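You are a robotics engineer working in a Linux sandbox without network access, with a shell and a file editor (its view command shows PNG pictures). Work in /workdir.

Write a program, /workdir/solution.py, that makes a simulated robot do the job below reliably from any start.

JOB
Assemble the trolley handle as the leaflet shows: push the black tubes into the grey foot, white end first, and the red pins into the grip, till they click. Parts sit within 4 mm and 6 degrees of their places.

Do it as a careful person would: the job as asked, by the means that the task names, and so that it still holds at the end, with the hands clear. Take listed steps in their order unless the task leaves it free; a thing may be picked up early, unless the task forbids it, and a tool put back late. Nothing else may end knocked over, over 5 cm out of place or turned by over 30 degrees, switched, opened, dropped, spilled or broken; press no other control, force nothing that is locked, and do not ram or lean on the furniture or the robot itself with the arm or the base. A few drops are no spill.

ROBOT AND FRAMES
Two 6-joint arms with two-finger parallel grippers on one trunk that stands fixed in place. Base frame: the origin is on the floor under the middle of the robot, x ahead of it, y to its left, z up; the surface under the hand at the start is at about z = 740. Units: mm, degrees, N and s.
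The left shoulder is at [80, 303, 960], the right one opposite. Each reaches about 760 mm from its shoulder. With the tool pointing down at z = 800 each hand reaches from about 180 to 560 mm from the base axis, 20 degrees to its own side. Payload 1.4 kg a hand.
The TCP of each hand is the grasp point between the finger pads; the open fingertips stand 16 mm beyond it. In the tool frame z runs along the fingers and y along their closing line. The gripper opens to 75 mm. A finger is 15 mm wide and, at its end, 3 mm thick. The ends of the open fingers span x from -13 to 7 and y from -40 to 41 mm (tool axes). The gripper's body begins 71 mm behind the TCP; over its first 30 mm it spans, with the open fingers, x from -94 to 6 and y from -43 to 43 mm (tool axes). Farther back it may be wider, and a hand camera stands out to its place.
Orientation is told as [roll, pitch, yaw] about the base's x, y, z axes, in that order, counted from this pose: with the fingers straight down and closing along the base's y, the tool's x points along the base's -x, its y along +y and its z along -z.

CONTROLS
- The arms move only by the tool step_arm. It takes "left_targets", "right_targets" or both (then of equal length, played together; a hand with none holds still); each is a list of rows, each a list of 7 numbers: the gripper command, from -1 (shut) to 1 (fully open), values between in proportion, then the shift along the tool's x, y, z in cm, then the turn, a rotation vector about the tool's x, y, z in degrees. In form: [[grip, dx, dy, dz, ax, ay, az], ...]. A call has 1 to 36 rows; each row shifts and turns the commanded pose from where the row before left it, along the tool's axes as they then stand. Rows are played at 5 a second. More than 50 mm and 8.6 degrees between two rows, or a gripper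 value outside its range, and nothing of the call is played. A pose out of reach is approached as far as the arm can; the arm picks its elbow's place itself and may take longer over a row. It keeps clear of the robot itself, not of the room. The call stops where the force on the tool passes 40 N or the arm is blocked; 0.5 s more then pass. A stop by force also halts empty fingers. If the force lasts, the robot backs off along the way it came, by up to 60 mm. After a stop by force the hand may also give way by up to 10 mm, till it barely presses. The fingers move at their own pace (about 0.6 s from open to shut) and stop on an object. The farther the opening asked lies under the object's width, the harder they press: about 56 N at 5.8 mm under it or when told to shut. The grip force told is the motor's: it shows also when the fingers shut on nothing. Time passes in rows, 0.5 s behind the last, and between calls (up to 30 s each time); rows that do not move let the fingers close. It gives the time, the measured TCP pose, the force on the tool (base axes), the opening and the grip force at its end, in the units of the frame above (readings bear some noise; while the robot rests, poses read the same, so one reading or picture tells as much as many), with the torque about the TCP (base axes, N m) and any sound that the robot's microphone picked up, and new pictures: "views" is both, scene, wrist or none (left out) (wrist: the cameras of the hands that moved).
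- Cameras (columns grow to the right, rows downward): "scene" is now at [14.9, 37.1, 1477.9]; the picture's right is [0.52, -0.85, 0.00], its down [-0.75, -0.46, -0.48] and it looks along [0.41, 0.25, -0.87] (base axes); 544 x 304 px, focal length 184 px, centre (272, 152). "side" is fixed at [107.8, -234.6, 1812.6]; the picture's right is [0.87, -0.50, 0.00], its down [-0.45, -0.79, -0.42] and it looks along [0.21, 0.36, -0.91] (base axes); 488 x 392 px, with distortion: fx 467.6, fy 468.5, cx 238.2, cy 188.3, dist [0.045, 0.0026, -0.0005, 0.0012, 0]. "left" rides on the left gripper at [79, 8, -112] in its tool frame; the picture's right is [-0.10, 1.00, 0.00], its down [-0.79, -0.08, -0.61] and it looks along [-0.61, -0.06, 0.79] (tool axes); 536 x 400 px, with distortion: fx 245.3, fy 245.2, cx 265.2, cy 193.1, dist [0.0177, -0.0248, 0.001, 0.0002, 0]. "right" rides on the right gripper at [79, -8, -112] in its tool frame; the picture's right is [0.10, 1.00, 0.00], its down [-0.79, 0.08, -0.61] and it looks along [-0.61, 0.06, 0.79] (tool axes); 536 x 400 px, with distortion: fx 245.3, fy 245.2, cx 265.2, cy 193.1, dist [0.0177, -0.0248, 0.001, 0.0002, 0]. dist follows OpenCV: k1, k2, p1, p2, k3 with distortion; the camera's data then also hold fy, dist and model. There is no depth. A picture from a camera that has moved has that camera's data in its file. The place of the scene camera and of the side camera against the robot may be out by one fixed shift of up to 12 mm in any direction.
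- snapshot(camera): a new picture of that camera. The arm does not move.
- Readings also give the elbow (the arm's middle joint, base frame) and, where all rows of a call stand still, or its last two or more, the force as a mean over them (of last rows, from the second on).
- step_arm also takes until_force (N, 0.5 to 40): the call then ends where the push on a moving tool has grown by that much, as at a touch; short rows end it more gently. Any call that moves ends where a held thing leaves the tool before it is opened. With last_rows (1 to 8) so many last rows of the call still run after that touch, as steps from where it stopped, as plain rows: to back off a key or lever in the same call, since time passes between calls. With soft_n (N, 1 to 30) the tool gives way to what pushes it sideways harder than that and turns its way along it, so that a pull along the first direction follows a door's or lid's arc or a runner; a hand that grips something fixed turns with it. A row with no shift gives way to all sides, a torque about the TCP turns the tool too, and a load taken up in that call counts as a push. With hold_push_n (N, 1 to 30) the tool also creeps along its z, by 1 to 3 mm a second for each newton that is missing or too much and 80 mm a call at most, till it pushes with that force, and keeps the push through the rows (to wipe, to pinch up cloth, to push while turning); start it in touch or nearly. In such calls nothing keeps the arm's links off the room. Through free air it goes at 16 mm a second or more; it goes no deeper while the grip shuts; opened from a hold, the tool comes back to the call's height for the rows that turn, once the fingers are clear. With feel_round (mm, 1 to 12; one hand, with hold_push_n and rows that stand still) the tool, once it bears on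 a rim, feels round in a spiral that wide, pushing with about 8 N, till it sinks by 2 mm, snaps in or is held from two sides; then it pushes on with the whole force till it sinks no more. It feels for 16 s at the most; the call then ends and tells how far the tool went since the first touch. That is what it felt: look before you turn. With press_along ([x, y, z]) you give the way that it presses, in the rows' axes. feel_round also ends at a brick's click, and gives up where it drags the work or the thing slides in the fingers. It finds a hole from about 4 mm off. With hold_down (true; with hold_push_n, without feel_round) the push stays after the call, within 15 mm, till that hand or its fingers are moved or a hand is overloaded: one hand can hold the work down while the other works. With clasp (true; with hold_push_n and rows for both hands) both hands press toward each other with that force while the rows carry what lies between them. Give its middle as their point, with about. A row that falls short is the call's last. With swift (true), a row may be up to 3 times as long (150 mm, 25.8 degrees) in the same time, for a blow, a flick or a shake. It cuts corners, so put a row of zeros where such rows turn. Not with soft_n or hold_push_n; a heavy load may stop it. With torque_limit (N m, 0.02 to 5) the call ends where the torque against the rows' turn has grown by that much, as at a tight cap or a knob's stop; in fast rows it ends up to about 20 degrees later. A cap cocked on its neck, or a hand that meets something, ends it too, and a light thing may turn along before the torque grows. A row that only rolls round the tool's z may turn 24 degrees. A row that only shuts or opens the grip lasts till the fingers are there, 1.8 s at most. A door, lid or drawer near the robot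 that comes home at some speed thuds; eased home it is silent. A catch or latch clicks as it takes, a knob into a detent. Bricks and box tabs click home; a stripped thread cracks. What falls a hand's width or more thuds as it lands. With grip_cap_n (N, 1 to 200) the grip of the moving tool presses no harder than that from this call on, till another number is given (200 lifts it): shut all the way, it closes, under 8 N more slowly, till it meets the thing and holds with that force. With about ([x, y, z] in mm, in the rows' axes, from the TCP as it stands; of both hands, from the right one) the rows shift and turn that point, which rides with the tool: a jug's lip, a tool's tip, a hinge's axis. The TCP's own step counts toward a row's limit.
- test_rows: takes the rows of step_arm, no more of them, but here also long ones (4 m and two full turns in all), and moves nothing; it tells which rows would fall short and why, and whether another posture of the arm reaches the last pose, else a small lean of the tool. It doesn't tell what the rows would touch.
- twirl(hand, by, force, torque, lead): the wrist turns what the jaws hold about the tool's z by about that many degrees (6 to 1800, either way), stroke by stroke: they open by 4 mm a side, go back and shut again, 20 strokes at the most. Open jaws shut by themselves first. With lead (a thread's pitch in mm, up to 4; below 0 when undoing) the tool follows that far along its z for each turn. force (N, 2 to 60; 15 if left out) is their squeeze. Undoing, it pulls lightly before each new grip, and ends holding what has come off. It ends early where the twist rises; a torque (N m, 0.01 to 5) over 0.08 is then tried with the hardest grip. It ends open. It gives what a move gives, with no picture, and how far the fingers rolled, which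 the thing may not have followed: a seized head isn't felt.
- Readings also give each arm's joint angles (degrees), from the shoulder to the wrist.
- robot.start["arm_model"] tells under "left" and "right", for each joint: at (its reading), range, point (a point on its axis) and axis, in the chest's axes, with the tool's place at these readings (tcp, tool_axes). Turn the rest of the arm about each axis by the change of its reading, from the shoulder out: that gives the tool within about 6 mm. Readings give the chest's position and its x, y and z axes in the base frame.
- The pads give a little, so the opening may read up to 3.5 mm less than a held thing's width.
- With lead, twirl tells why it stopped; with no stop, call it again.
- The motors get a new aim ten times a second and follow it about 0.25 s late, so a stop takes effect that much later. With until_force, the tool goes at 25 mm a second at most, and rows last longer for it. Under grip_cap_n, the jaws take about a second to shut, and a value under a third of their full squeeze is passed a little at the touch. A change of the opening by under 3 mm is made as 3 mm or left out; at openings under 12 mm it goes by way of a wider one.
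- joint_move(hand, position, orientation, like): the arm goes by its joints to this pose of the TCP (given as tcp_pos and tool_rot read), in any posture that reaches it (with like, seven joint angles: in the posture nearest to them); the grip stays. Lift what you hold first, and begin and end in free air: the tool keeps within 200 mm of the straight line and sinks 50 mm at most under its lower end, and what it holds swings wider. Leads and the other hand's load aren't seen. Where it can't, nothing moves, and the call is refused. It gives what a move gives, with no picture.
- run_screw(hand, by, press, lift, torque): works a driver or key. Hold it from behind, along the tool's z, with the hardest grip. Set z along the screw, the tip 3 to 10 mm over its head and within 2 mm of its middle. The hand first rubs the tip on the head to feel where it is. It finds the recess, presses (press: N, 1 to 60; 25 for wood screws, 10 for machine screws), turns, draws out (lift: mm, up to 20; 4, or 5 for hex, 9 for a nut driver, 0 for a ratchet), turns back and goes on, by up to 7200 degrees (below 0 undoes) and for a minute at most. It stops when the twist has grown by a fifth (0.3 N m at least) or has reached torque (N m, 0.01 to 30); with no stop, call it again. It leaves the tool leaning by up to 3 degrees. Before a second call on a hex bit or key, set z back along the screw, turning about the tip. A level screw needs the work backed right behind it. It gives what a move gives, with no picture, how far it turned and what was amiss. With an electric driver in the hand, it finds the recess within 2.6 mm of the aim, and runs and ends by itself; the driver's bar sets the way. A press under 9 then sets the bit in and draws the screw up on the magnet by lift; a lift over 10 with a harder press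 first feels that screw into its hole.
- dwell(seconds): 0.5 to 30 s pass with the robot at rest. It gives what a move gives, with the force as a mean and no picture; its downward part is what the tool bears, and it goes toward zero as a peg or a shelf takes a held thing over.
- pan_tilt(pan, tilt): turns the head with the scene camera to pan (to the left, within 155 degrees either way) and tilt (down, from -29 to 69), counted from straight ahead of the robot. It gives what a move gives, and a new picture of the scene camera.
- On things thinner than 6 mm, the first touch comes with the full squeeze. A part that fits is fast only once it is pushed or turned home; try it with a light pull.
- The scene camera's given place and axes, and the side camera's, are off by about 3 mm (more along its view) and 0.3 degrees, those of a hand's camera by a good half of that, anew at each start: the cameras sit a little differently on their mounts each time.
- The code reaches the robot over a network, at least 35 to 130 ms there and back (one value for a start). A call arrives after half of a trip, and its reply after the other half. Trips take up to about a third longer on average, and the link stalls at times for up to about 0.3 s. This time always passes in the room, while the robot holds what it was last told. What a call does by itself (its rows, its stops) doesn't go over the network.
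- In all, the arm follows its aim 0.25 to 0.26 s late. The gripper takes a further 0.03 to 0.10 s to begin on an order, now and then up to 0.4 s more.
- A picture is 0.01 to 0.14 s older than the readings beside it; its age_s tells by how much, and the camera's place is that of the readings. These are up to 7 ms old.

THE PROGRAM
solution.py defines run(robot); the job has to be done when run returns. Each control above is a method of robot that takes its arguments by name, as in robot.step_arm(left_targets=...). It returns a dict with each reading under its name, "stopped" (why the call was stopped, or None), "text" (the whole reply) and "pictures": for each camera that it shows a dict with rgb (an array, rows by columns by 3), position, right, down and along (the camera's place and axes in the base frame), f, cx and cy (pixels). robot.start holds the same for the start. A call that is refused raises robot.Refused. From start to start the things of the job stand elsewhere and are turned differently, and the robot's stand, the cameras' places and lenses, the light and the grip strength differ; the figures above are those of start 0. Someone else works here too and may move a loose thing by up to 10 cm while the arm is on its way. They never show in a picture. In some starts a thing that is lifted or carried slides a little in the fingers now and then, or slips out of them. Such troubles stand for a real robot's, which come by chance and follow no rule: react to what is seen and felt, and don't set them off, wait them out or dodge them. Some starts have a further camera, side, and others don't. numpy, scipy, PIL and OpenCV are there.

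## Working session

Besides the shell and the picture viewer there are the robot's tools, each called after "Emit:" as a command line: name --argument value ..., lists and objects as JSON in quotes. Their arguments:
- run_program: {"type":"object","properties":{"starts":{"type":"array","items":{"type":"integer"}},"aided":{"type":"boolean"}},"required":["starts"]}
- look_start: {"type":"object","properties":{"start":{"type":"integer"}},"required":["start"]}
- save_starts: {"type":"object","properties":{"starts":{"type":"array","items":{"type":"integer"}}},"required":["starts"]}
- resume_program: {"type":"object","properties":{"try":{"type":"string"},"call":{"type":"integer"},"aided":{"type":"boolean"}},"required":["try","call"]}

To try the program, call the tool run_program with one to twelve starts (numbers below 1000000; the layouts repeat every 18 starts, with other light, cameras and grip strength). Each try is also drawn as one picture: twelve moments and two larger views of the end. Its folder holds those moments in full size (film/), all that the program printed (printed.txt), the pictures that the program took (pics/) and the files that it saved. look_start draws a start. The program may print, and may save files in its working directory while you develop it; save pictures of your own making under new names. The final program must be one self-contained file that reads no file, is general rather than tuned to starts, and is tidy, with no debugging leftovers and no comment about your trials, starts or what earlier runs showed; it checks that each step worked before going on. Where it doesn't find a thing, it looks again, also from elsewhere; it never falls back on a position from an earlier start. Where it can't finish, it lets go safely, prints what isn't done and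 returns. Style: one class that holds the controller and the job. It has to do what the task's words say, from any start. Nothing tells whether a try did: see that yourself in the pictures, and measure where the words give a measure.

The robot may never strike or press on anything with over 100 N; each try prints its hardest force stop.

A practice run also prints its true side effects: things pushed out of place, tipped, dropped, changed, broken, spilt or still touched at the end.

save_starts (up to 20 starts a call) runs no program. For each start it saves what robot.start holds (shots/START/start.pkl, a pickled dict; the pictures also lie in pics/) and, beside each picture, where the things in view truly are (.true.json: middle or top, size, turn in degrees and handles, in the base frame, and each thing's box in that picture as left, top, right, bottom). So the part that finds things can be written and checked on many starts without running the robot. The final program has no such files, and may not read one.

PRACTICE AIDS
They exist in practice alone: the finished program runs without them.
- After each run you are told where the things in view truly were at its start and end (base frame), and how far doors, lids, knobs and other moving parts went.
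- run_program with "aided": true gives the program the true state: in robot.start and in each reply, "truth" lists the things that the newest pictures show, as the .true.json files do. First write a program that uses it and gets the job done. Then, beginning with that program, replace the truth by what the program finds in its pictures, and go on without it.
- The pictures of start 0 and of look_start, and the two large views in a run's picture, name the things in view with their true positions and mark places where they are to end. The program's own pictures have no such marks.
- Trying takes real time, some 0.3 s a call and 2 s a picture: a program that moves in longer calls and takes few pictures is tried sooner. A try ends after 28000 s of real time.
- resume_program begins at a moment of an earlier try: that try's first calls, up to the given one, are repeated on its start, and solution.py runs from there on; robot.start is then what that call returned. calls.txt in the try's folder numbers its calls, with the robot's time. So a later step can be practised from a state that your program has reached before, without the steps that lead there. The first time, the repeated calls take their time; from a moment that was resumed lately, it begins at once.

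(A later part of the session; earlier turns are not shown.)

```bash
cd /workdir && cat src/a_geo.py src/b_shapes.py src/d_state.py
```

```text
"""Two-handed assembly of the trolley handle.

Lengths are in mm, angles in degrees, forces in N. Poses are 4 x 4 transforms; a twist is a shift and a rotation vector.
"""
from bisect import insort
from itertools import islice, product
from types import SimpleNamespace as NS

import cv2
import numpy as np
from scipy.spatial import ConvexHull
from scipy.spatial.transform import Rotation

TABLE = 740.0
HANDS = ('left', 'right')
SIDE = {'left': 1.0, 'right': -1.0}
OTHER = {'left': 'right', 'right': 'left'}
DOWN = np.diag([-1.0, 1.0, -1.0, 1.0])


# ---------------------------------------------------------------- geometry

def shift(x=0.0, y=0.0, z=0.0):
    T = np.eye(4)
    T[:3, 3] = x, y, z
    return T


def turn(axis, degrees):
    c, s = np.cos(np.radians(degrees)), np.sin(np.radians(degrees))
    i, j = {'x': (1, 2), 'y': (2, 0), 'z': (0, 1)}[axis]
    T = np.eye(4)
    T[i, i] = T[j, j] = c
    T[i, j], T[j, i] = -s, s
    return T


def inv(T):
    out = np.eye(4)
    out[:3, :3] = T[:3, :3].T
    out[:3, 3] = -T[:3, :3].T @ T[:3, 3]
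    return out


def apply(T, points):
    return np.asarray(points, float) @ T[:3, :3].T + T[:3, 3]


def from_twist(v):
    T = shift(*v[:3])
    T[:3, :3] = cv2.Rodrigues(np.radians(np.asarray(v[3:], float)))[0]
    return T


def to_twist(T):
    return np.r_[T[:3, 3], np.degrees(Rotation.from_matrix(T[:3, :3]).as_rotvec())]


def adjoint(T):
    """Carries a twist of the frame at T over to the frame that T is given in."""
    A = np.zeros((6, 6))
    A[:3, :3] = A[3:, 3:] = T[:3, :3]
    A[:3, 3:] = np.radians(np.cross(T[:3, 3], T[:3, :3].T).T)
    return A


def flat(x, y, z, yaw):
    return shift(x, y, z) @ turn('z', yaw)


def yaw_of(T):
    return np.degrees(np.arctan2(-T[0, 1], T[1, 1]))


def wrap(angle, period=360.0):
    return (angle + period / 2) % period - period / 2


def pointing(x, y, z, yaw=0.0, tilt=0.0):
    """A tool pose with the fingers down, turned by yaw and then tipped forward by tilt."""
    return flat(x, y, z, yaw) @ turn('y', -tilt) @ DOWN


# ---------------------------------------------------------------- arms

JOINT_LOW = np.array([-100.0, -60.0, 22.0, -83.0, 8.0, -112.0])
JOINT_HIGH = np.array([100.0, 112.0, 169.0, 83.0, 172.0, 112.0])
JOINT_SPRING = np.radians([80.0, 80.0, 80.0, 10.0, 10.0, 10.0])
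LINK_MASSES = ((1, (0, 0, 130), 1.3), (2, (-55, 0, 120), 1.0), (3, (0, 0, 40), 0.45), (4, (0, 0, 0), 0.35), (5, (0, 0, 70), 0.7))


def arm_base(hand):
    return shift(60, 300 * SIDE[hand], 959.65)


def joint_frames(hand, q):
    """Frames behind each of the six joints, then that of the TCP."""
    s = SIDE[hand]
    steps = (arm_base(hand) @ turn('z', -s * q[0]), shift(20.1, 0, 0) @ turn('y', q[1]),
             shift(0, 0, 264) @ turn('y', q[2]), shift(-60, 0, 244.9) @ turn('y', q[3]),
             shift(0, 0, 73.6) @ turn('x', -s * (q[4] - 90)), turn('z', -s * q[5]), shift(44.05, 0, 166.5))
    frames = [steps[0]]
    for step in steps[1:]:
        frames.append(frames[-1] @ step)
    return frames


def forward(hand, q):
    return joint_frames(hand, q)[-1]


def jacobian(hand, frames):
    """Base-frame shift of the TCP and turn of the tool for one radian of each joint."""
    s = SIDE[hand]
    axes = np.array([f[:3, k] * g for f, k, g in zip(frames, (2, 1, 1, 1, 0, 2), (-s, 1, 1, 1, -s, -s))])
    levers = frames[-1][:3, 3] - np.array([f[:3, 3] for f in frames[:6]])
    return np.vstack([np.cross(axes, levers).T, axes.T])


def wrench(T, point, force):
    """A force at a point, as force and torque about the origin of T."""
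    return np.r_[force, np.cross(point - T[:3, 3], force)]


def own_weight(hand, frames):
    """What the arm's weight puts on each joint, in N m."""
    J = jacobian(hand, frames)
    return sum(wrench(frames[-1], apply(frames[k], middle), (0, 0, -9.81 * mass)) @ J * (np.arange(6) <= k)
               for k, middle, mass in LINK_MASSES) / 1000


def inverse(hand, T):
    """Joint angles for one or many TCP poses; where a pose is too far off, the elbow comes out straight."""
    s = SIDE[hand]
    x, y, z = np.moveaxis(T[..., :3, 3] - T[..., :3, :3] @ (44.05, 0, 166.5) - arm_base(hand)[:3, 3], -1, 0)
    swing = np.arctan2(y, x)
    outward = np.cos(swing) * T[..., 0, 2] + np.sin(swing) * T[..., 1, 2]
    side = [np.cos(swing) * T[..., 1, k] - np.sin(swing) * T[..., 0, k] for k in range(3)]
    pitch, lean, roll = np.arctan2(outward, T[..., 2, 2]) % (2 * np.pi), -np.arcsin(np.clip(side[2], -1, 1)), np.arctan2(side[0], side[1])
    r, z = np.hypot(x, y) - 20.1 - 73.6 * np.sin(pitch), z - 73.6 * np.cos(pitch)
    fore, crook = np.hypot(60, 244.9), np.arctan2(60, 244.9)
    bend = np.arccos(np.clip((r * r + z * z - 264 ** 2 - fore ** 2) / (2 * 264 * fore), -1, 1))
    upper = np.arctan2(r, z) - np.arctan2(fore * np.sin(bend), 264 + fore * np.cos(bend))
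    return np.degrees(np.stack([-s * swing, upper, bend + crook, pitch - upper - bend - crook, np.pi / 2 - s * lean, -s * roll], -1))


def spare_of(q):
    """The degrees left to the nearest joint limit (negative: out of reach)."""
    return np.minimum(q - JOINT_LOW, JOINT_HIGH - q).min(-1)


def ready_pose(hand, z):
    return pointing(360, 280 * SIDE[hand], z, 0, 10)


def drawn_in(hand, T):
    """A tool pose moved toward the shoulder as far as needed to leave the arm well bent."""
    way = (apply(T, (-44, 0, -240)) - arm_base(hand)[:3, 3])[:2]
    return shift(*way * min(420 / np.linalg.norm(way) - 1, 0)) @ T


def glide(hand, A, B, pace=28.0):
    """Tool poses from A to B that start and end gently, at about `pace` mm a row, with the wrist turning the way it can."""
    ends = []
    for T in (A, B):
        angles = Rotation.from_matrix((T @ DOWN)[:3, :3]).as_euler('ZYX', degrees=True)
        swing = -SIDE[hand] * inverse(hand, T)[0]
        ends.append(np.r_[T[:3, 3], swing + wrap(angles[0] - swing), angles[1:]])
    change = ends[1] - ends[0]
    count = int(max(np.linalg.norm(change[:3]), 5.6 * np.linalg.norm(change[3:])) / pace) + 2
    shares = (1 - np.cos(np.pi * np.arange(1, count + 1) / count)) / 2
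    return [flat(*v[:4]) @ turn('y', v[4]) @ turn('x', v[5]) @ DOWN for v in ends[0] + shares[:, None] * change]


def read_pose(reply, hand):
    T = shift(*reply[hand + '_tcp_pos'])
    T[:3, :3] = Rotation.from_euler('xyz', reply[hand + '_tool_rot'], degrees=True).as_matrix()
    return T @ DOWN


# ---------------------------------------------------------------- shapes
# A part's frame has its origin in the part's middle, x across the handle, y toward the foot's closed back and z up.
# A pin's y runs from its head to its tip.

SOCKET = 65.0


def block(xs, ys, zs):
    return np.array([(x, y, z) for x in xs for y in ys for z in zs], float)


def sleeve(x, outer, bore):
    """Four walls round a rectangular bore along y; outer and bore list (y, half width, half height)."""
    rings = list(outer) + list(bore)
    walls = [[(x + s * a, y, e * b) for y, a, b in rings for s in (-1, 1)] for e in (-1, 1)]
    walls += [[(x + e * a, y, s * b) for y, a, b in rings for s in (-1, 1)] for e in (-1, 1)]
    return [np.array(w, float) for w in walls]


def turned(*rings):
    """A round solid along y; rings list (y, radius)."""
    a = np.arange(24) * np.pi / 12
    return np.vstack([np.c_[r * np.cos(a), np.full(24, y), r * np.sin(a)] for y, r in rings])


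def rounded(half, y0, y1, height, r):
    ways = [(np.cos(a) * np.cos(e), np.sin(a) * np.cos(e), np.sin(e)) for a in np.radians([0, 30, 60, 90]) for e in np.radians([0, 30, 60])]
    corner = np.array(ways + [(0, 0, 1)]) * r + (half - r, (y1 - y0) / 2 - r, height - r)
    return np.vstack([corner * signs for signs in block((-1, 1), (-1, 1), (-1, 1))]) + (0, (y0 + y1) / 2, 0)


def web(y0, y1, height):
    half, wall = SOCKET - 16.8, 2.0
    solids = [block((-half, half), ys, zs) for ys, zs in
              (((y0, y0 + wall), (-height, height)), ((y1 - wall, y1), (-height, height)), ((y0 + wall, y1 - wall), (-1, 1)))]
    return solids + [block((x - wall / 2, x + wall / 2), (y0 + wall, y1 - wall), (-height, height)) for x in (-24, 0, 24)]


def hole_rim(x, y, z, radius):
    a = np.arange(17) * np.pi / 8
    points = np.c_[x + radius * np.cos(a), y + radius * np.sin(a), np.full(17, z)]
    return [(p, q, (0, 0, 1)) for p, q in zip(points, points[1:])]


def prism(outline, height):
    return np.vstack([np.c_[outline, np.full(len(outline), z)] for z in (TABLE, TABLE + height)])


def skin(solids, pitch):
    """Points spread over the faces of convex solids."""
    points = []
    for solid in solids:
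        for a, b, c in solid[ConvexHull(solid).simplices]:
            n = int(np.linalg.norm([b - a, c - a, c - b], axis=1).max() / pitch) + 1
            points += [a + (b - a) * i / n + (c - a) * j / n for i in range(n + 1) for j in range(n + 1 - i)]
    points = np.array(points)
    return np.vstack([points[np.unique(np.round(points / pitch), axis=0, return_index=True)[1]], *solids])


def faces_of(solids, margins=0.0):
    """The planes that bound some convex solids, and where each solid's planes begin in that list."""
    planes = [np.unique(np.round(ConvexHull(s).equations, 6), axis=0) - (0, 0, 0, margin)
              for s, margin in zip(solids, np.broadcast_to(margins, len(solids)))]
    return NS(planes=np.vstack(planes).astype(np.float32), starts=np.cumsum([0] + [len(p) for p in planes[:-1]]), solids=solids)


def distance_to(body, points):
    """Roughly how far each point lies outside the nearest solid (negative: inside)."""
    d = np.asarray(points, np.float32) @ body.planes[:, :3].T + body.planes[:, 3]
    return np.maximum.reduceat(d, body.starts, 1).min(1)


def ray_hits(body, eye, points, reach, grow=0.0):
    """Whether the line from the eye toward each point meets a solid within `reach` times the way to the point."""
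    normals = body.planes[:, :3]
    gap = (grow - normals @ eye - body.planes[:, 3]).astype(np.float32)
    rate = (points - eye).astype(np.float32) @ normals.T
    t = gap / np.where(np.abs(rate) < 1e-6, 1e-6, rate)
    enter = np.maximum.reduceat(np.where(rate <= -1e-6, t, 0), body.starts, 1)
    leave = np.minimum.reduceat(np.where(rate <= -1e-6, np.inf, t), body.starts, 1)
    return ((enter < leave) & (enter < np.reshape(reach, (-1, 1)))).any(1)


def make_shape(solids, marks=(), boxes=(), rest=0.0, colour='dark', pitch=2.5):
    """Points along every true edge of a union of convex solids, with the faces that meet there.

    marks are lines drawn on faces, boxes the footprint as (x0, x1, y0, y1), rest the height of the middle over the table.
    The flanks of a silver part mirror the mat, so only its top and its ends make its outline.
    """
    edges = [(np.array(a, float), np.array(b, float), n, n, 1) for a, b, n in marks]
    for points in solids:
        hull = ConvexHull(points)
        for i, near in enumerate(hull.neighbors):
            for j in near[near > i]:
                n, m = hull.equations[i, :3], hull.equations[j, :3]
                if n @ m < 0.9995:
                    a, b = np.intersect1d(hull.simplices[i], hull.simplices[j])
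                    edges.append((points[a], points[b], n, m, 0))
    rows = []
    for a, b, n, m, drawn in edges:
        length = np.linalg.norm(b - a)
        count = int(np.ceil(length / pitch))
        rows += [np.r_[a + (b - a) * (i + 0.5) / count, (b - a) / length, n, m, length / count, drawn] for i in range(count)]
    rows = np.array(rows)
    body = faces_of(solids)
    point, along, n, drawn = rows[:, :3], rows[:, 3:6], rows[:, 6:9], rows[:, 13] > 0
    around = (np.arange(24) + 0.5) * np.pi / 12
    filled = sum(distance_to(body, point + 0.2 * (np.cos(a) * n + np.sin(a) * np.cross(along, n))) < 0 for a in around)
    smooth = ((n * rows[:, 9:12]).sum(1) > 0.8) & ~drawn
    keep = drawn | (filled < 21) & ((filled != 12) | smooth)
    bulk = [block(b[:2], b[2:], (-rest, rest)) for b in boxes] if boxes and colour != 'red' else solids
    xs, ys = boxes[0][:2], boxes[0][2:]
    top_and_ends = [block(xs, ys, (rest - 0.1, rest))] + [block(xs, (y, y - 0.1 * np.sign(y)), (-rest, rest)) for y in ys]
    return NS(point=point[keep], along=along[keep], faces=rows[keep, 6:12].reshape(-1, 2, 3), length=rows[keep, 12], drawn=drawn[keep],
              smooth=smooth[keep], hollow=(filled > 12)[keep] & ~drawn[keep], body=body, bulk=faces_of(bulk),
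              outline=faces_of(top_and_ends) if colour == 'silver' else body, skin=skin(bulk, 10), boxes=boxes, rest=rest, colour=colour)


def part_shapes():
    foot = [rounded(88, 9.5, 20, 13, 2.3)] + web(-14.3, 9.5, 12)
    bezel = web(-15, 10.5, 11)
    arc = np.radians(np.arange(0, 91, 15))
    corners = [(s * (65.4 + 15 * np.cos(a)), -24 - 15 * np.sin(a), z) for s in (-1, 1) for a in arc for z in (-13, 13)]
    grip = [np.vstack([corners, block((-80.4, 80.4), [-9.2], (-13, 13))]), block((-17, 17), (-42, -39), (-7, 7))]
    for x in (-SOCKET, SOCKET):
        foot += sleeve(x, [(-20, 16.8, 13), (9.5, 16.8, 13)], [(-20, 15.3, 11.4), (-17, 13.3, 9.3), (9.5, 13.3, 9.3)])
        bezel += sleeve(x, [(-5.6, 16.8, 13), (15, 16.8, 13)], [(15, 15.3, 11.4), (12, 13.3, 9.3), (-5.6, 13.3, 9.3)])
        bezel += sleeve(x, [(-5.6, 18.8, 13), (-15, 18.8, 13)], [(-15, 12.8, 8.8), (-12, 10.8, 6.85), (-5.6, 10.8, 6.85)])
        grip += sleeve(x, [(-9.2, 15.4, 13), (39, 15.4, 13)], [(39, 12.8, 8.8), (36, 10.8, 6.85), (-9.2, 10.8, 6.85)])
    outer = sleeve(0, [(-115, 13, 9), (105, 13, 9)], [(-115, 11.5, 7.5), (105, 11.5, 7.5)])
    outer.append(np.vstack([block((-13, 13), (105, 111), (-9, 9)), block((-11.5, 11.5), [115], (-7.5, 7.5))]))
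    seam = [((-13, 105, 9), (13, 105, 9), (0, 0, 1))] + [((13 * s, 105, -9), (13 * s, 105, 9), (s, 0, 0)) for s in (-1, 1)]
    inner = sleeve(0, [(-135, 10.5, 6.5), (135, 10.5, 6.5)], [(-135, 9.3, 5.3), (135, 9.3, 5.3)])
    pin = [turned((-15.5, 7.5), (-6, 7.5)), turned((-6, 3), (12.5, 3), (15.5, 1.7))]
    return dict(
        foot=make_shape(foot, (), [(-88, 88, 9.5, 20), (-81.8, 81.8, -14.3, 9.5), (-81.8, -48.2, -20, -14.3), (48.2, 81.8, -20, -14.3)], 13),
        bezel=make_shape(bezel, (), [(-83, 83, -15, 10.5), (-81.8, -48.2, 10.5, 15), (48.2, 81.8, 10.5, 15)], 13),
        grip=make_shape(grip, hole_rim(-SOCKET, 24.5, 13, 3.6) + hole_rim(SOCKET, 24.5, 13, 3.6),
                        [(-79, 79, -39, -9.2), (-80.4, -49.6, -25, 39), (49.6, 80.4, -25, 39)], 13),
        outer=make_shape(outer, seam, [(-13, 13, -115, 115)], 9),
        inner=make_shape(inner, hole_rim(0, -120.5, 6.5, 3.6) + hole_rim(0, 120.5, 6.5, 3.6), [(-10.5, 10.5, -135, 135)], 6.5, 'silver'),
        pin=make_shape(pin, (), [(-7.5, 7.5, -15.5, -6), (-3, 3, -6, 15)], 7.5, 'red', 1.2),
        block=make_shape([block((-48, 48), (-22, 22), (-10, 10))], (), [(-48, 48, -22, 22)], 10, 'wood'))


def finger_solids(width):
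    solids = []
    for s in (-1, 1):
        cuts = [block((6, far), (s * width / 2, s * (width / 2 + thick)), [z])
                for z, far, thick in ((16, -6, 3), (-9, -24, 9), (-48, -60, 25), (-56, -92, 26), (-69, -92, 26))]
        solids += [np.vstack(cuts[0:2]), np.vstack(cuts[1:3]), np.vstack(cuts[2:5])]
    return solids


PALM = [block((-94, 5), (-46, 46), (-101, -62)), block((-75, -13), (-31, 31), (-205, -101))]
UPPER_ARM = [(1, block((-32, 32), (-42, 42), (-35, 295))), (2, block((-98, 40), (-48, 48), (-40, 70)))]
LOWER_ARM = [(2, block((-95, -25), (-38, 38), (0, 280))), (3, block((-36, 36), (-42, 42), (-36, 108))),
             (6, block((62, 96), (-22, 22), (-140, -100))), (6, block((-15, 80), (-16, 16), (-150, -122)))]
BASE_PLATE = block((-300, 152), (-375, 375), (895, 922))


def arm_solids(hand, q):
    """Upper arm, forearm, wrist and hand camera in the base frame."""
    frames = joint_frames(hand, q)
    return [apply(frames[k], solid) for k, solid in UPPER_ARM + LOWER_ARM]


# ---------------------------------------------------------------- the controller and the job

PARTS = ('foot', 'outer 1', 'outer 2', 'bezel', 'inner 1', 'inner 2', 'grip', 'pin 1', 'pin 2')
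THINGS = PARTS + ('block',)
ROW_UNITS = np.array([10, 10, 10, 1, 1, 1])
JOINT_FRICTION = np.array([0.17, 0.2, 0.33, 0.23, 0.32, 0.24])
FRICTION_BY_LOAD = np.array([0, 0.057, 0, 0, 0, 0])
DROOP_BY_LOAD = np.array([0, 0.014, 0, 0, 0, 0])
MOST_BIAS = np.array([0.3, 0.6, 0.8, 0.6, 0.4, 0.4])
JOINT_SAG = np.array([0.0, -0.35, 0.6, 0.0, 0.0, 0.0])
JOINT_GIVE = np.array([0.05, 0.06, 0.06, 0.6, 0.5, 0.5])
JOINT_PLAY = np.array([0.06, 0.06, 0.06, 0.12, 0.12, 0.12])
FREE = 1e3
HOVER = 60.0
WEIGHT = 0.7
HOLD_DOWN = 16.0

# Where a part can be gripped: x, y, the jaws' turn in the part's frame, and the width between the pads.
PLACES = dict(foot=[(x, 2.85, 0, 34.3) for x in (0, -15, 15, -30, 30)],
              bezel=[(x, -2.25, 0, 25.5) for x in (0, -15, 15, -30, 30)],
              grip=[(0, -25.6, 0, 32.8)] + [(x, 10, 90, 30.8) for x in (-SOCKET, SOCKET)],
              outer=[(0, y, 90, 26) for y in range(-90, 91, 30)],
              inner=[(0, y, 90, 21) for y in range(-120, 121, 30)],
              pin=[(0, -10.75, 90, 15), (0, 0, 0, 31)])


# For each kind of part: the y of its seat in the foot's frame, and how far it slides from the first touch to there.
SEATS = dict(outer=(-107.2, 27.8), bezel=(-218.1, 19.1), inner=(-137.2, 230.9), grip=(-282.2, 29.0), pin=(-257.7, 22.5))
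STEPS = (('outer', -SOCKET), ('outer', SOCKET), ('bezel', 0), ('inner', -SOCKET), ('inner', SOCKET), ('grip', 0), ('pin', SOCKET), ('pin', -SOCKET))


class Trouble(Exception):
    """A step did not come out as planned."""


def friction(load):
    """How far each joint trails its command under a load, in degrees."""
    return JOINT_FRICTION + FRICTION_BY_LOAD * np.abs(load)


def pin_seat(x, gap, spin):
    """A pin that stands in the grip's frame, a gap over its place."""
    return flat(x, 24.5, 6 + gap, spin) @ turn('x', -90)


def kind_of(name):
    return name.split()[0]


class Assembler:
    """Keeps one estimate of both arms' errors and of every part's pose, and builds the handle with it."""

    def __init__(self, robot):
        self.robot = robot
        self.reply = robot.start
        self.shapes = part_shapes()
        self.frames, self.P = {}, np.zeros((0, 0))
        self.command = {hand: read_pose(robot.start, hand) for hand in HANDS}
        self.grip = dict.fromkeys(HANDS, 1.0)
        self.views = {}
        self.mat = self.table = np.zeros(GRID.shape[:2], np.uint8)
        self.walls, self.failed_grasps = [], []
        self.fixtures, self.site, self.snapped, self.troubled = None, None, False, False
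        self.finger_skin = skin(finger_solids(0.1), 6)
        self.arm_skin = [(k, skin([solid], 22)) for k, solid in LOWER_ARM + [(6, solid) for solid in PALM]]
        for hand in HANDS:
            self.add_frame(hand + ' base', None, arm_base(hand) @ from_twist([7, 0, -1, 0, -0.9, 0]), [11, 7, 4, 0.3, 0.4, 0.3])
            arm = self.add_frame(hand, hand + ' base', np.eye(4), np.r_[0.5, 0.5, 0.5, 3, 2, 3, 0.5 * JOINT_GIVE, JOINT_PLAY])
            arm.errors, arm.q = np.r_[JOINT_SAG, JOINT_GIVE, np.zeros(6)], inverse(hand, self.command[hand])
            arm.aim, arm.heading, arm.bias, arm.burden, arm.adrift = arm.q, np.zeros(6), np.zeros(6), None, False
            self.add_frame(hand + ' eye', hand, None, [1.5, 1.5, 1.5, 0.25, 0.25, 0.25])
        for name in THINGS:
            thing = self.add_frame(name, None, None, np.zeros(6))
            thing.shape, thing.seen, thing.missed, thing.facing = self.shapes[kind_of(name)], -1.0, -1.0, 0.0
            thing.line, thing.spin, thing.home = None, 0.0, False
        self.take(robot.start)

    # ---- the estimate: a tree of frames with one covariance over all their errors

    def add_frame(self, name, parent, T, sigma):
        size, count = len(self.P), len(sigma)
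        self.P = np.pad(self.P, (0, count))
        self.P[size:, size:] = np.diag(np.square(sigma))
        self.frames[name] = NS(parent=parent, T=T, slot=np.arange(size, size + count), rates=np.eye(6))
        return self.frames[name]

    def pose(self, name, within=None):
        T = np.eye(4)
        while name:
            T, name = self.frames[name].T @ T, self.frames[name].parent
        return inv(self.pose(within)) @ T if within else T

    def rates(self, name, within=None):
        """How the frame's own twist, as seen from another frame, depends on all errors."""
        J, T, link = np.zeros((6, len(self.P))), np.eye(4), name
        while link:
            frame = self.frames[link]
            J[:, frame.slot] = adjoint(inv(T)) @ frame.rates
            T, link = frame.T @ T, frame.parent
        return J - adjoint(self.pose(within, name)) @ self.rates(within) if within else J

    def spread(self, name, within=None):
        J = self.rates(name, within)
        return J @ self.P @ J.T

    def fuse(self, J, information, pull):
        gain = self.P @ J.T @ np.linalg.inv(np.eye(len(J)) + information @ J @ self.P @ J.T)
        step = gain @ pull
        self.P = self.P - gain @ information @ J @ self.P
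        self.P = (self.P + self.P.T) / 2
        for name, frame in self.frames.items():
            if name in HANDS:
                frame.errors = frame.errors + step[frame.slot]
                self.pose_arm(name)
            elif frame.T is not None:
                frame.T = frame.T @ from_twist(step[frame.slot])

    def constrain(self, name, within, T, sigma):
        information = np.diag(1 / np.square(sigma, dtype=float))
        self.fuse(self.rates(name, within), information, information @ to_twist(inv(self.pose(name, within)) @ T))

    def loosen(self, name, sigma, about=np.eye(4)):
        slot, J = self.frames[name].slot, adjoint(about)
        self.P[np.ix_(slot, slot)] += J @ np.diag(np.square(sigma)) @ J.T

    def slacken(self, name, slide, pivot):
        """Allow for a held part's sliding and pivoting between the pads."""
        self.loosen(name, [slide, 0.1, slide, 0.1, pivot, 0.1], inv(self.frames[name].T) @ shift(0, 0, 10))

    def attach(self, name, parent):
        """Let a thing ride with another frame from now on."""
        frame, change = self.frames[name], np.eye(len(self.P))
        change[frame.slot] = self.rates(name, parent)
        frame.T, frame.parent = self.pose(name, parent), parent
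        self.P = change @ self.P @ change.T

    def put(self, name, parent, T, sigma):
        """Forget where a thing was and set it anew."""
        frame = self.frames[name]
        frame.T, frame.parent = T, parent
        self.P[frame.slot] = self.P[:, frame.slot] = 0
        self.loosen(name, sigma)

    def lay(self, name, T, shift_sigma, turn_sigma):
        """Set a thing on the table. A pin may lie on its head alone or tipped onto its nose."""
        T = flat(T[0, 3], T[1, 3], TABLE + self.frames[name].shape.rest, yaw_of(T))
        self.put(name, None, T, [shift_sigma, shift_sigma, 0.15, 0.1, 0.2, turn_sigma])
        if kind_of(name) == 'pin':
            self.loosen(name, [0, 0, 0.2, 7, 0, 0], shift(0, -9, 0))

    def pose_arm(self, hand):
        arm = self.frames[hand]
        offset, give, play = arm.errors.reshape(3, 6)
        arm.true_q = arm.q + offset + give * arm.load + play
        frames = joint_frames(hand, arm.true_q)
        J, back = jacobian(hand, frames), frames[-1][:3, :3].T
        J = np.vstack([np.radians(back @ J[:3]), back @ J[3:]])
        arm.T, arm.rates = inv(arm_base(hand)) @ frames[-1], np.hstack([J, J * arm.load, J])

    def take(self, reply):
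        """Bring the estimate up to a reply of the robot."""
        self.reply = reply
        for hand in HANDS:
            arm, read = self.frames[hand], read_pose(reply, hand)
            q = inverse(hand, read)
            kept = np.exp(-np.linalg.norm(q - arm.q) / 20)
            play = arm.slot[12:]
            arm.errors[12:] *= kept
            self.P[play] *= kept
            self.P[:, play] *= kept
            self.P[play, play] += (1 - kept ** 2) * JOINT_PLAY ** 2
            arm.q, arm.lead, arm.width = q, inverse(hand, self.command[hand]) - q, reply[hand + '_gripper_width']
            weight = own_weight(hand, joint_frames(hand, q))
            band = friction(weight) + 0.15
            arm.load = weight - JOINT_SPRING * (arm.lead - np.clip(arm.lead, -band, band))
            self.pose_arm(hand)
            if self.frames[hand + ' eye'].T is None and hand in reply['pictures']:
                self.frames[hand + ' eye'].T = inv(read) @ make_view(reply['pictures'][hand]).pose

    def known(self):
        return [name for name in THINGS if self.frames[self.root(name)].T is not None]

    def root(self, name):
        while self.frames[name].parent in THINGS:
            name = self.frames[name].parent
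        return name

    def members(self, name):
        return [other for other in self.known() if self.root(other) == self.root(name)]

    def holder(self, name):
        return self.frames[self.root(name)].parent

    def loose(self, name):
        return self.frames[name].parent is None and all(self.frames[other].parent != name for other in THINGS)
```

```bash
cd /workdir && cat src/c_vision.py
```

```text
# ---------------------------------------------------------------- pictures

GAMMA = 2.2
CELL = 2.5
GRID = np.stack(np.meshgrid(np.arange(40, 900, CELL), np.arange(-760, 760, CELL), indexing='ij'), -1)


def cell_of(points):
    cells = np.round((np.asarray(points)[..., :2] - GRID[0, 0]) / CELL).astype(int)
    return np.clip(cells[..., 0], 0, GRID.shape[0] - 1), np.clip(cells[..., 1], 0, GRID.shape[1] - 1)


def outline_of(cells):
    """The convex outline, in mm, of grid cells as OpenCV lists them."""
    return GRID[tuple(cv2.approxPolyDP(cv2.convexHull(cells), 0.8, True)[:, 0, ::-1].T)]


def ramp(value, start, end):
    return np.clip((value - start) / (end - start), 0, 1).astype(np.float32)


def make_view(picture):
    pose = shift(*picture['position'])
    u, _, v = np.linalg.svd(np.c_[picture['right'], picture['down'], picture['along']])
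    pose[:3, :3] = u @ v
    rgb = picture['rgb'].astype(np.float32)
    return NS(rgb=rgb, pose=pose, size=np.array(rgb.shape[1::-1]), maps={}, dist=np.asarray(picture.get('dist', np.zeros(5)), float),
              focal=np.array([picture['f'], picture.get('fy', picture['f'])]), centre=np.array([picture['cx'], picture['cy']]) - 0.5)


def read_colours(view, bare):
    """Sort the pixels by colour, against the mat's as it shows where the table is expected to be bare."""
    soft = cv2.GaussianBlur(view.rgb, (0, 0), 0.6)
    logs = np.log(soft + 8)
    blue, red, light = logs[..., 2] - logs[..., 0], logs[..., 0] - logs[..., 1], logs.mean(2)
    lit = light > np.log(45)
    sample = bare & lit if (bare & lit).sum() > 500 else lit
    sample = sample & (blue >= np.percentile(blue[sample], 40))
    blue, light = blue - np.median(blue[sample]), light - np.median(light[sample])
    grey = (blue < -0.15) & (light > -1.2)
    depth = np.clip(-np.median(blue[grey]), 0.25, 0.6) if grey.sum() > 500 else 0.35
    red = red - (np.median(red[grey]) if grey.sum() > 500 else 0)
    plain = ((np.abs(blue) < 0.2 * depth) & (np.abs(light) < 0.45)).astype(np.float32)
    near = cv2.blur(np.dstack([light * plain, plain]), (41, 41))
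    view.light = light - near[..., 0] / (near[..., 1] + 0.05)
    view.warmth = -blue / depth
    view.mat = ramp(np.maximum(1.6 * view.warmth, 0) + 1.25 * np.abs(view.light), 0.9, 0.45)
    view.red = ramp(red, 0.08, 0.4) * ramp(view.warmth * depth - red, depth + 0.15, depth)
    view.shades = np.dstack([view.rgb.mean(2), 0.7 * (soft[..., 2] - soft[..., 0]), view.rgb[..., 0] - view.rgb[..., 1]]).astype(np.float32)


def project(view, points):
    """Pixels of points given in the camera's frame."""
    z = np.maximum(points[..., 2], 1.0)
    x, y = points[..., 0] / z, points[..., 1] / z
    r2 = np.minimum(x * x + y * y, 2.6)
    k1, k2, p1, p2, k3 = view.dist
    radial = 1 + r2 * (k1 + r2 * (k2 + r2 * k3))
    bent = np.stack([x * radial + 2 * p1 * x * y + p2 * (r2 + 2 * x * x), y * radial + p1 * (r2 + 2 * y * y) + 2 * p2 * x * y], -1)
    return bent * view.focal + view.centre


def paint(view, solids, T, canvas=None):
    """Fill the outlines of convex solids whose frame stands at T in the camera's."""
    if canvas is None:
        canvas = np.zeros(view.rgb.shape[:2], np.uint8)
    for solid in solids:
        p = apply(T, solid)
        ahead, behind = p[p[:, 2] > 8], p[p[:, 2] <= 8]
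        if len(ahead) and len(behind):
            a, b = np.repeat(ahead, len(behind), 0), np.tile(behind, (len(ahead), 1))
            ahead = np.vstack([ahead, a + (b - a) * ((a[:, 2] - 8) / (a[:, 2] - b[:, 2]))[:, None]])
        if len(ahead):
            cv2.fillConvexPoly(canvas, cv2.convexHull(np.clip(project(view, ahead) * 8, -1e5, 1e5).astype(np.int32)), 1, shift=3)
    return canvas


def grown(mask, radius):
    return cv2.dilate(mask.astype(np.uint8), cv2.getStructuringElement(cv2.MORPH_ELLIPSE, (2 * radius + 1, 2 * radius + 1)))


def lookup(image, pixels):
    out = cv2.remap(image, pixels.reshape(len(pixels), -1, 2).astype(np.float32), None, cv2.INTER_LINEAR, borderValue=0)
    return out.reshape(pixels.shape[:-1] + image.shape[2:])


def pixel_rates(view, T, points):
    """How the points' pixels move with a twist of their frame."""
    p = apply(T, points)
    by_shift = np.stack([(project(view, p + 0.2 * way) - project(view, p)) / 0.2 for way in T[:3, :3].T], 2)
    return np.concatenate([by_shift, np.radians(np.cross(points[:, None], by_shift))], 2)


def visible_edges(view, shape, T, others=()):
    """The edge points that the camera sees of a shape at T; others lists (solids, pose, margin) of what may hide them."""
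    eye = inv(T)[:3, 3]
    sight = eye - shape.point
    distance = np.linalg.norm(sight, axis=1)
    facing = np.einsum('nk,njk->nj', sight / distance[:, None], shape.faces)
    rim = (facing[:, 0] * facing[:, 1] < 0) & ~shape.hollow
    p = apply(T, shape.point)
    pixel = project(view, p)
    ok = np.where(shape.smooth, rim, facing.max(1) > np.where(shape.drawn, 0.25, 0.02))
    ok &= (p[:, 2] > 25) & (pixel > 5).all(1) & (pixel < view.size - 6).all(1)
    if shape.colour == 'silver':
        ok &= (shape.point[:, 2] > shape.rest - 0.1) | (np.abs(shape.point[:, 1]) > shape.boxes[0][3] - 0.1)
    i = np.flatnonzero(ok)
    for body, pose, margin in others:
        if len(i):
            back = inv(pose)
            i = i[~ray_hits(body, back[:3, 3], apply(back, p[i]), 1 - 1 / distance[i], margin)]
    if len(i):
        i = i[~ray_hits(shape.body, eye, shape.point[i], 1 - 0.6 / distance[i], -0.1)]
    tangent = (project(view, apply(T, shape.point[i] + 0.2 * shape.along[i])) - pixel[i]) / 0.2
    span = np.linalg.norm(tangent, axis=1)
    i, tangent, span = i[span > 0.05], tangent[span > 0.05], span[span > 0.05]
    if len(i) < 6:
        return None
    tangent /= span[:, None]
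    normal = np.c_[-tangent[:, 1], tangent[:, 0]]
    across = (np.c_[normal / view.focal, np.zeros(len(i))] * p[i, 2:]) @ T[:3, :3]
    solid = [ray_hits(shape.outline, eye, shape.point[i] + s * 1.2 * across, 9.0) for s in (1, -1)]
    normal[solid[0] & ~solid[1]] *= -1
    return NS(index=i, point=shape.point[i], pixel=pixel[i], normal=normal, tangent=tangent, border=solid[0] != solid[1], length=span * shape.length[i],
              grazing=(facing[i].max(1) < 0.25) & ~shape.smooth[i])


def ground_of(view, shape):
    """How much each pixel looks like the ground that this shape stands out from."""
    return 1 - view.red if shape.colour == 'red' else view.mat


def edge_map(view, shape, blur):
    """Per pixel the slope of the ground and the doubled direction of any edge, both about 1 on a clean edge."""
    key = (shape.colour == 'red', blur)
    if key not in view.maps:
        ground = ground_of(view, shape)
        dx, dy = (cv2.Sobel(view.shades[..., :2], cv2.CV_32F, a, b) / 8 for a, b in ((1, 0), (0, 1)))
        power = (dx * dx + dy * dy).sum(2) + 20
        layers = [cv2.Sobel(ground, cv2.CV_32F, a, b) / 8 for a, b in ((1, 0), (0, 1))]
        layers += [(dx * dx - dy * dy).sum(2) / power / 3, (2 * dx * dy).sum(2) / power / 3]
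        view.maps[key] = cv2.GaussianBlur(np.dstack(layers), (0, 0), blur) * np.float32(2.5 * np.hypot(blur, 1))
    return view.maps[key]


def search_pose(view, shape, T, edges, spread):
    """The twist, within a covariance, that lays these edges best on the picture's: sampling from coarse to fine."""
    rng = np.random.default_rng(0)
    weight = edges.length * np.where(edges.border, 1, 0.4)
    k = rng.choice(len(weight), 240, p=weight / weight.sum())
    point, normal = edges.point[k], edges.normal[k]
    wanted = np.c_[normal * edges.border[k, None], 0.5 * (normal[:, 0] ** 2 - normal[:, 1] ** 2), normal.prod(1)].astype(np.float32)
    rates = pixel_rates(view, T, point)
    across = np.einsum('nk,nkj->nj', normal, rates)
    width = np.sqrt(np.einsum('ni,ij,nj->n', across, spread, across).mean())
    whiten = np.linalg.inv(np.linalg.cholesky(spread))
    best, cloud, count = np.zeros((1, 6)), spread, 2500 if width > 4 else 500
    for blur in [b for b in (6.0, 4.0, 2.5) if b < width / 1.5][:3] + [1.5, 1.0, 1.0]:
        twists = np.vstack([best, best[rng.integers(len(best), size=count)] + rng.multivariate_normal(np.zeros(6), cloud, count)])
        moved = point + twists[:, None, :3] + np.cross(np.radians(twists[:, None, 3:]), point)
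        pixels = project(view, apply(T, moved).astype(np.float32))
        score = np.einsum('mnk,nk->m', lookup(edge_map(view, shape, blur), pixels), wanted) / len(k) - 0.004 * ((twists @ whiten.T) ** 2).sum(1)
        order = np.argsort(-score)
        best, count = twists[order[:6]], 500
        cloud = 0.5 * np.cov(twists[order[:25]].T) + 0.001 * spread
    return best[0]


def match_edges(view, shape, edges, reach, crowded):
    """For each edge point the offset to the picture's nearest edge along its normal, and a weight."""
    steps = np.arange(-reach - 2.5, reach + 2.6, 0.5)
    line = edges.pixel[:, None] + steps[None, :, None] * edges.normal[:, None]
    shades = sum(lookup(view.shades, line + t * edges.tangent[:, None]) for t in (-1.2, 0, 1.2)) / 3
    slope = (shades[:, 7:-3] - shades[:, 3:-7]) / 2
    linear = (np.maximum(shades[..., 0], 1) / 128) ** GAMMA * 64 / GAMMA
    strength, sharp = np.hypot(slope[..., 0], slope[..., 1]), np.hypot(linear[:, 7:-3] - linear[:, 3:-7], 0.5 * slope[..., 1])
    if shape.colour == 'red':
        strength = sharp = np.maximum(-slope[..., 2], 0) * edges.border[:, None]
    steps = steps[5:-5]
    peak = np.zeros(sharp.shape, bool)
    peak[:, 1:-1] = (sharp[:, 1:-1] >= sharp[:, :-2]) & (sharp[:, 1:-1] > sharp[:, 2:])
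    trust = peak * (strength > 2) * strength ** 2 / (strength ** 2 + 25)
    rows, k = np.arange(len(trust)), np.clip((trust * np.exp(-(steps / reach) ** 2)).argmax(1), 1, len(steps) - 2)
    a, b, c = (sharp[rows, k + j] for j in (-1, 0, 1))
    offset = np.clip(steps[k] + 0.25 * (a - c) / np.minimum(a - 2 * b + c, -1e-6), -reach, reach)
    gaps = edges.pixel[:, None] - edges.pixel[None]
    aside, ahead = (np.abs(np.einsum('ijk,ik->ij', gaps, way)) for way in (edges.normal, edges.tangent))
    twin = ((aside > 0.3) & (aside < 2.2) & (ahead < edges.length / 2 + 0.5) & (np.abs(edges.normal @ edges.normal.T) > 0.9)).any(1)
    weight = trust[rows, k] * edges.length * np.where(twin, 0.3 * edges.border, 1) * np.where(crowded, 0.5, 1)
    return offset, weight


def fit_pose(view, shape, T, spread, others, clutter):
    """Refine a shape's pose on the picture's edges. Gives the twist, its information, and how well the outline agrees."""
    twist, prior = np.zeros(6), np.linalg.inv(spread)
    edges = visible_edges(view, shape, T, others)
    if edges is None:
        return None
    across = np.einsum('nk,nkj->nj', edges.normal, pixel_rates(view, T, edges.point))
    if np.einsum('ni,ij,nj->n', across, spread, across).max() > 1:
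        twist = search_pose(view, shape, T, edges, spread)
    for reach in (3.0, 2.0, 1.5):
        now = T @ from_twist(twist)
        edges = visible_edges(view, shape, now, others)
        if edges is None:
            return None
        outside = edges.pixel + 3 * edges.normal
        crowded = lookup(clutter, outside) > 0
        offset, weight = match_edges(view, shape, edges, reach, crowded)
        across = np.einsum('nk,nkj->nj', edges.normal, pixel_rates(view, now, edges.point))
        step = np.zeros(6)
        for _ in range(3):
            w = weight / (1 + ((offset - across @ step) / (0.3 * reach)) ** 2) ** 2
            information = across.T @ (across * w[:, None])
            pull = across.T @ (w * offset) + information @ twist
            step = np.linalg.solve(information + prior, pull) - twist
        twist = twist + step
    clear = edges.border & (~crowded | (shape.colour == 'red'))
    ground = ground_of(view, shape)
    contrast = lookup(ground, outside) - lookup(ground, edges.pixel - 2 * edges.normal)
    met = (weight > 0) & (np.abs(offset - across @ step) < 1)
    shown = met | (contrast > 0.5)
    seen = (edges.length * np.where(edges.grazing & ~shown, 0.3, 1))[clear].sum()
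    return NS(twist=twist, information=information, pull=pull, seen=seen, length=edges.length.sum(),
              agreement=edges.length[clear & shown].sum() / max(seen, 1e-6),
              support=(edges.length * met).sum() / edges.length.sum())


def top_view(view, camera, image, height):
    """A picture as it falls on the level plane at some height over the table."""
    points = apply(inv(camera), np.dstack([GRID, np.full(GRID.shape[:2], TABLE + height)]))
    return lookup(image.astype(np.float32), np.where(points[..., 2:] > 20, project(view, points), -9))


def footprint(shape, T, canvas, origin=GRID[0, 0], value=1):
    for box in shape.boxes:
        corners = (apply(T, block(box[:2], box[2:], [0]))[:, :2] - origin) / CELL
        cv2.fillConvexPoly(canvas, cv2.convexHull(np.round(corners[:, ::-1] * 16).astype(np.int32)), value, shift=4)
    return canvas


def stencil(shape, yaw, ring):
    """Weights of the cells inside a footprint and of those in a band round it."""
    half = int((np.abs(shape.boxes).max() * 1.15 + ring) / CELL) + 2
    cells = np.stack(np.meshgrid(*[np.arange(-half, half + 1) * CELL] * 2, indexing='ij'), -1) @ turn('z', yaw)[:2, :2]
    gap = np.min([np.maximum(np.maximum(b[0] - cells[..., 0], cells[..., 0] - b[1]), np.maximum(b[2] - cells[..., 1], cells[..., 1] - b[3]))
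                  for b in shape.boxes], 0)
    inside, band = ramp(gap, 0.5, -2.0), ramp(gap, 0, 2.5) * ramp(gap, ring + 1, ring - 1)
    return inside / inside.sum(), band / band.sum()


def find_shape(view, camera, shape, usable):
    """Where on the table a shape's outline fits the picture best: a list of (score, pose)."""
    wood = ramp(view.warmth, 1.4, 1.9) * (1 - view.red)
    neutral = (1 - view.mat) * (1 - view.red) * (1 - wood)
    solid = {'dark': neutral * np.maximum(ramp(view.light, 0.1, -0.15), 0.3), 'silver': neutral * ramp(view.light, -0.3, 0),
             'red': view.red, 'wood': wood}[shape.colour]
    heights = {'silver': [2 * shape.rest], 'red': [shape.rest]}.get(shape.colour, [0, 2 * shape.rest])
    known = np.min([top_view(view, camera, usable, h) for h in heights], 0)
    filled = np.min([top_view(view, camera, solid, h) for h in heights], 0) * known
    rows, columns = np.nonzero(cv2.blur(filled, (3, 3)) > 0.3)
    if not len(rows):
        return []
    window = np.s_[max(rows.min() - 20, 0):rows.max() + 20, max(columns.min() - 20, 0):columns.max() + 20]
    around = filled if shape.colour != 'red' else np.maximum(filled, cv2.blur(top_view(view, camera, 1 - view.mat, 0), (25, 25)) * known - 0.25)
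    evidence, bare = (filled + 0.3 * (1 - known))[window], (around + 0.15 * (1 - known))[window]
    ring = 4 if shape.colour == 'red' else 8

    def scores(yaw):
        inside, band = stencil(shape, yaw, ring)
        return cv2.filter2D(evidence, -1, inside, borderType=cv2.BORDER_CONSTANT) - cv2.filter2D(bare, -1, band, borderType=cv2.BORDER_CONSTANT)

    mirrored = len(shape.boxes) == 1
    yaws = np.arange(-90, 90, 2.5) if mirrored else np.arange(-180, 180, 15.0 if shape.colour == 'red' else 4.0)
    best, best_yaw = np.full(evidence.shape, -9, np.float32), np.zeros(evidence.shape)
    for yaw in yaws:
        score = scores(yaw)
        best_yaw[score > best] = yaw
        best = np.maximum(best, score)
    found = []
    for _ in range(5):
        cell = np.unravel_index(best.argmax(), best.shape)
        T = flat(*GRID[window][cell], TABLE + shape.rest, best_yaw[cell])
        found.append((float(best[cell]), T))
        best[grown(footprint(shape, T, np.zeros(best.shape, np.uint8), GRID[window][0, 0]), 6) > 0] = -9
    return found
```

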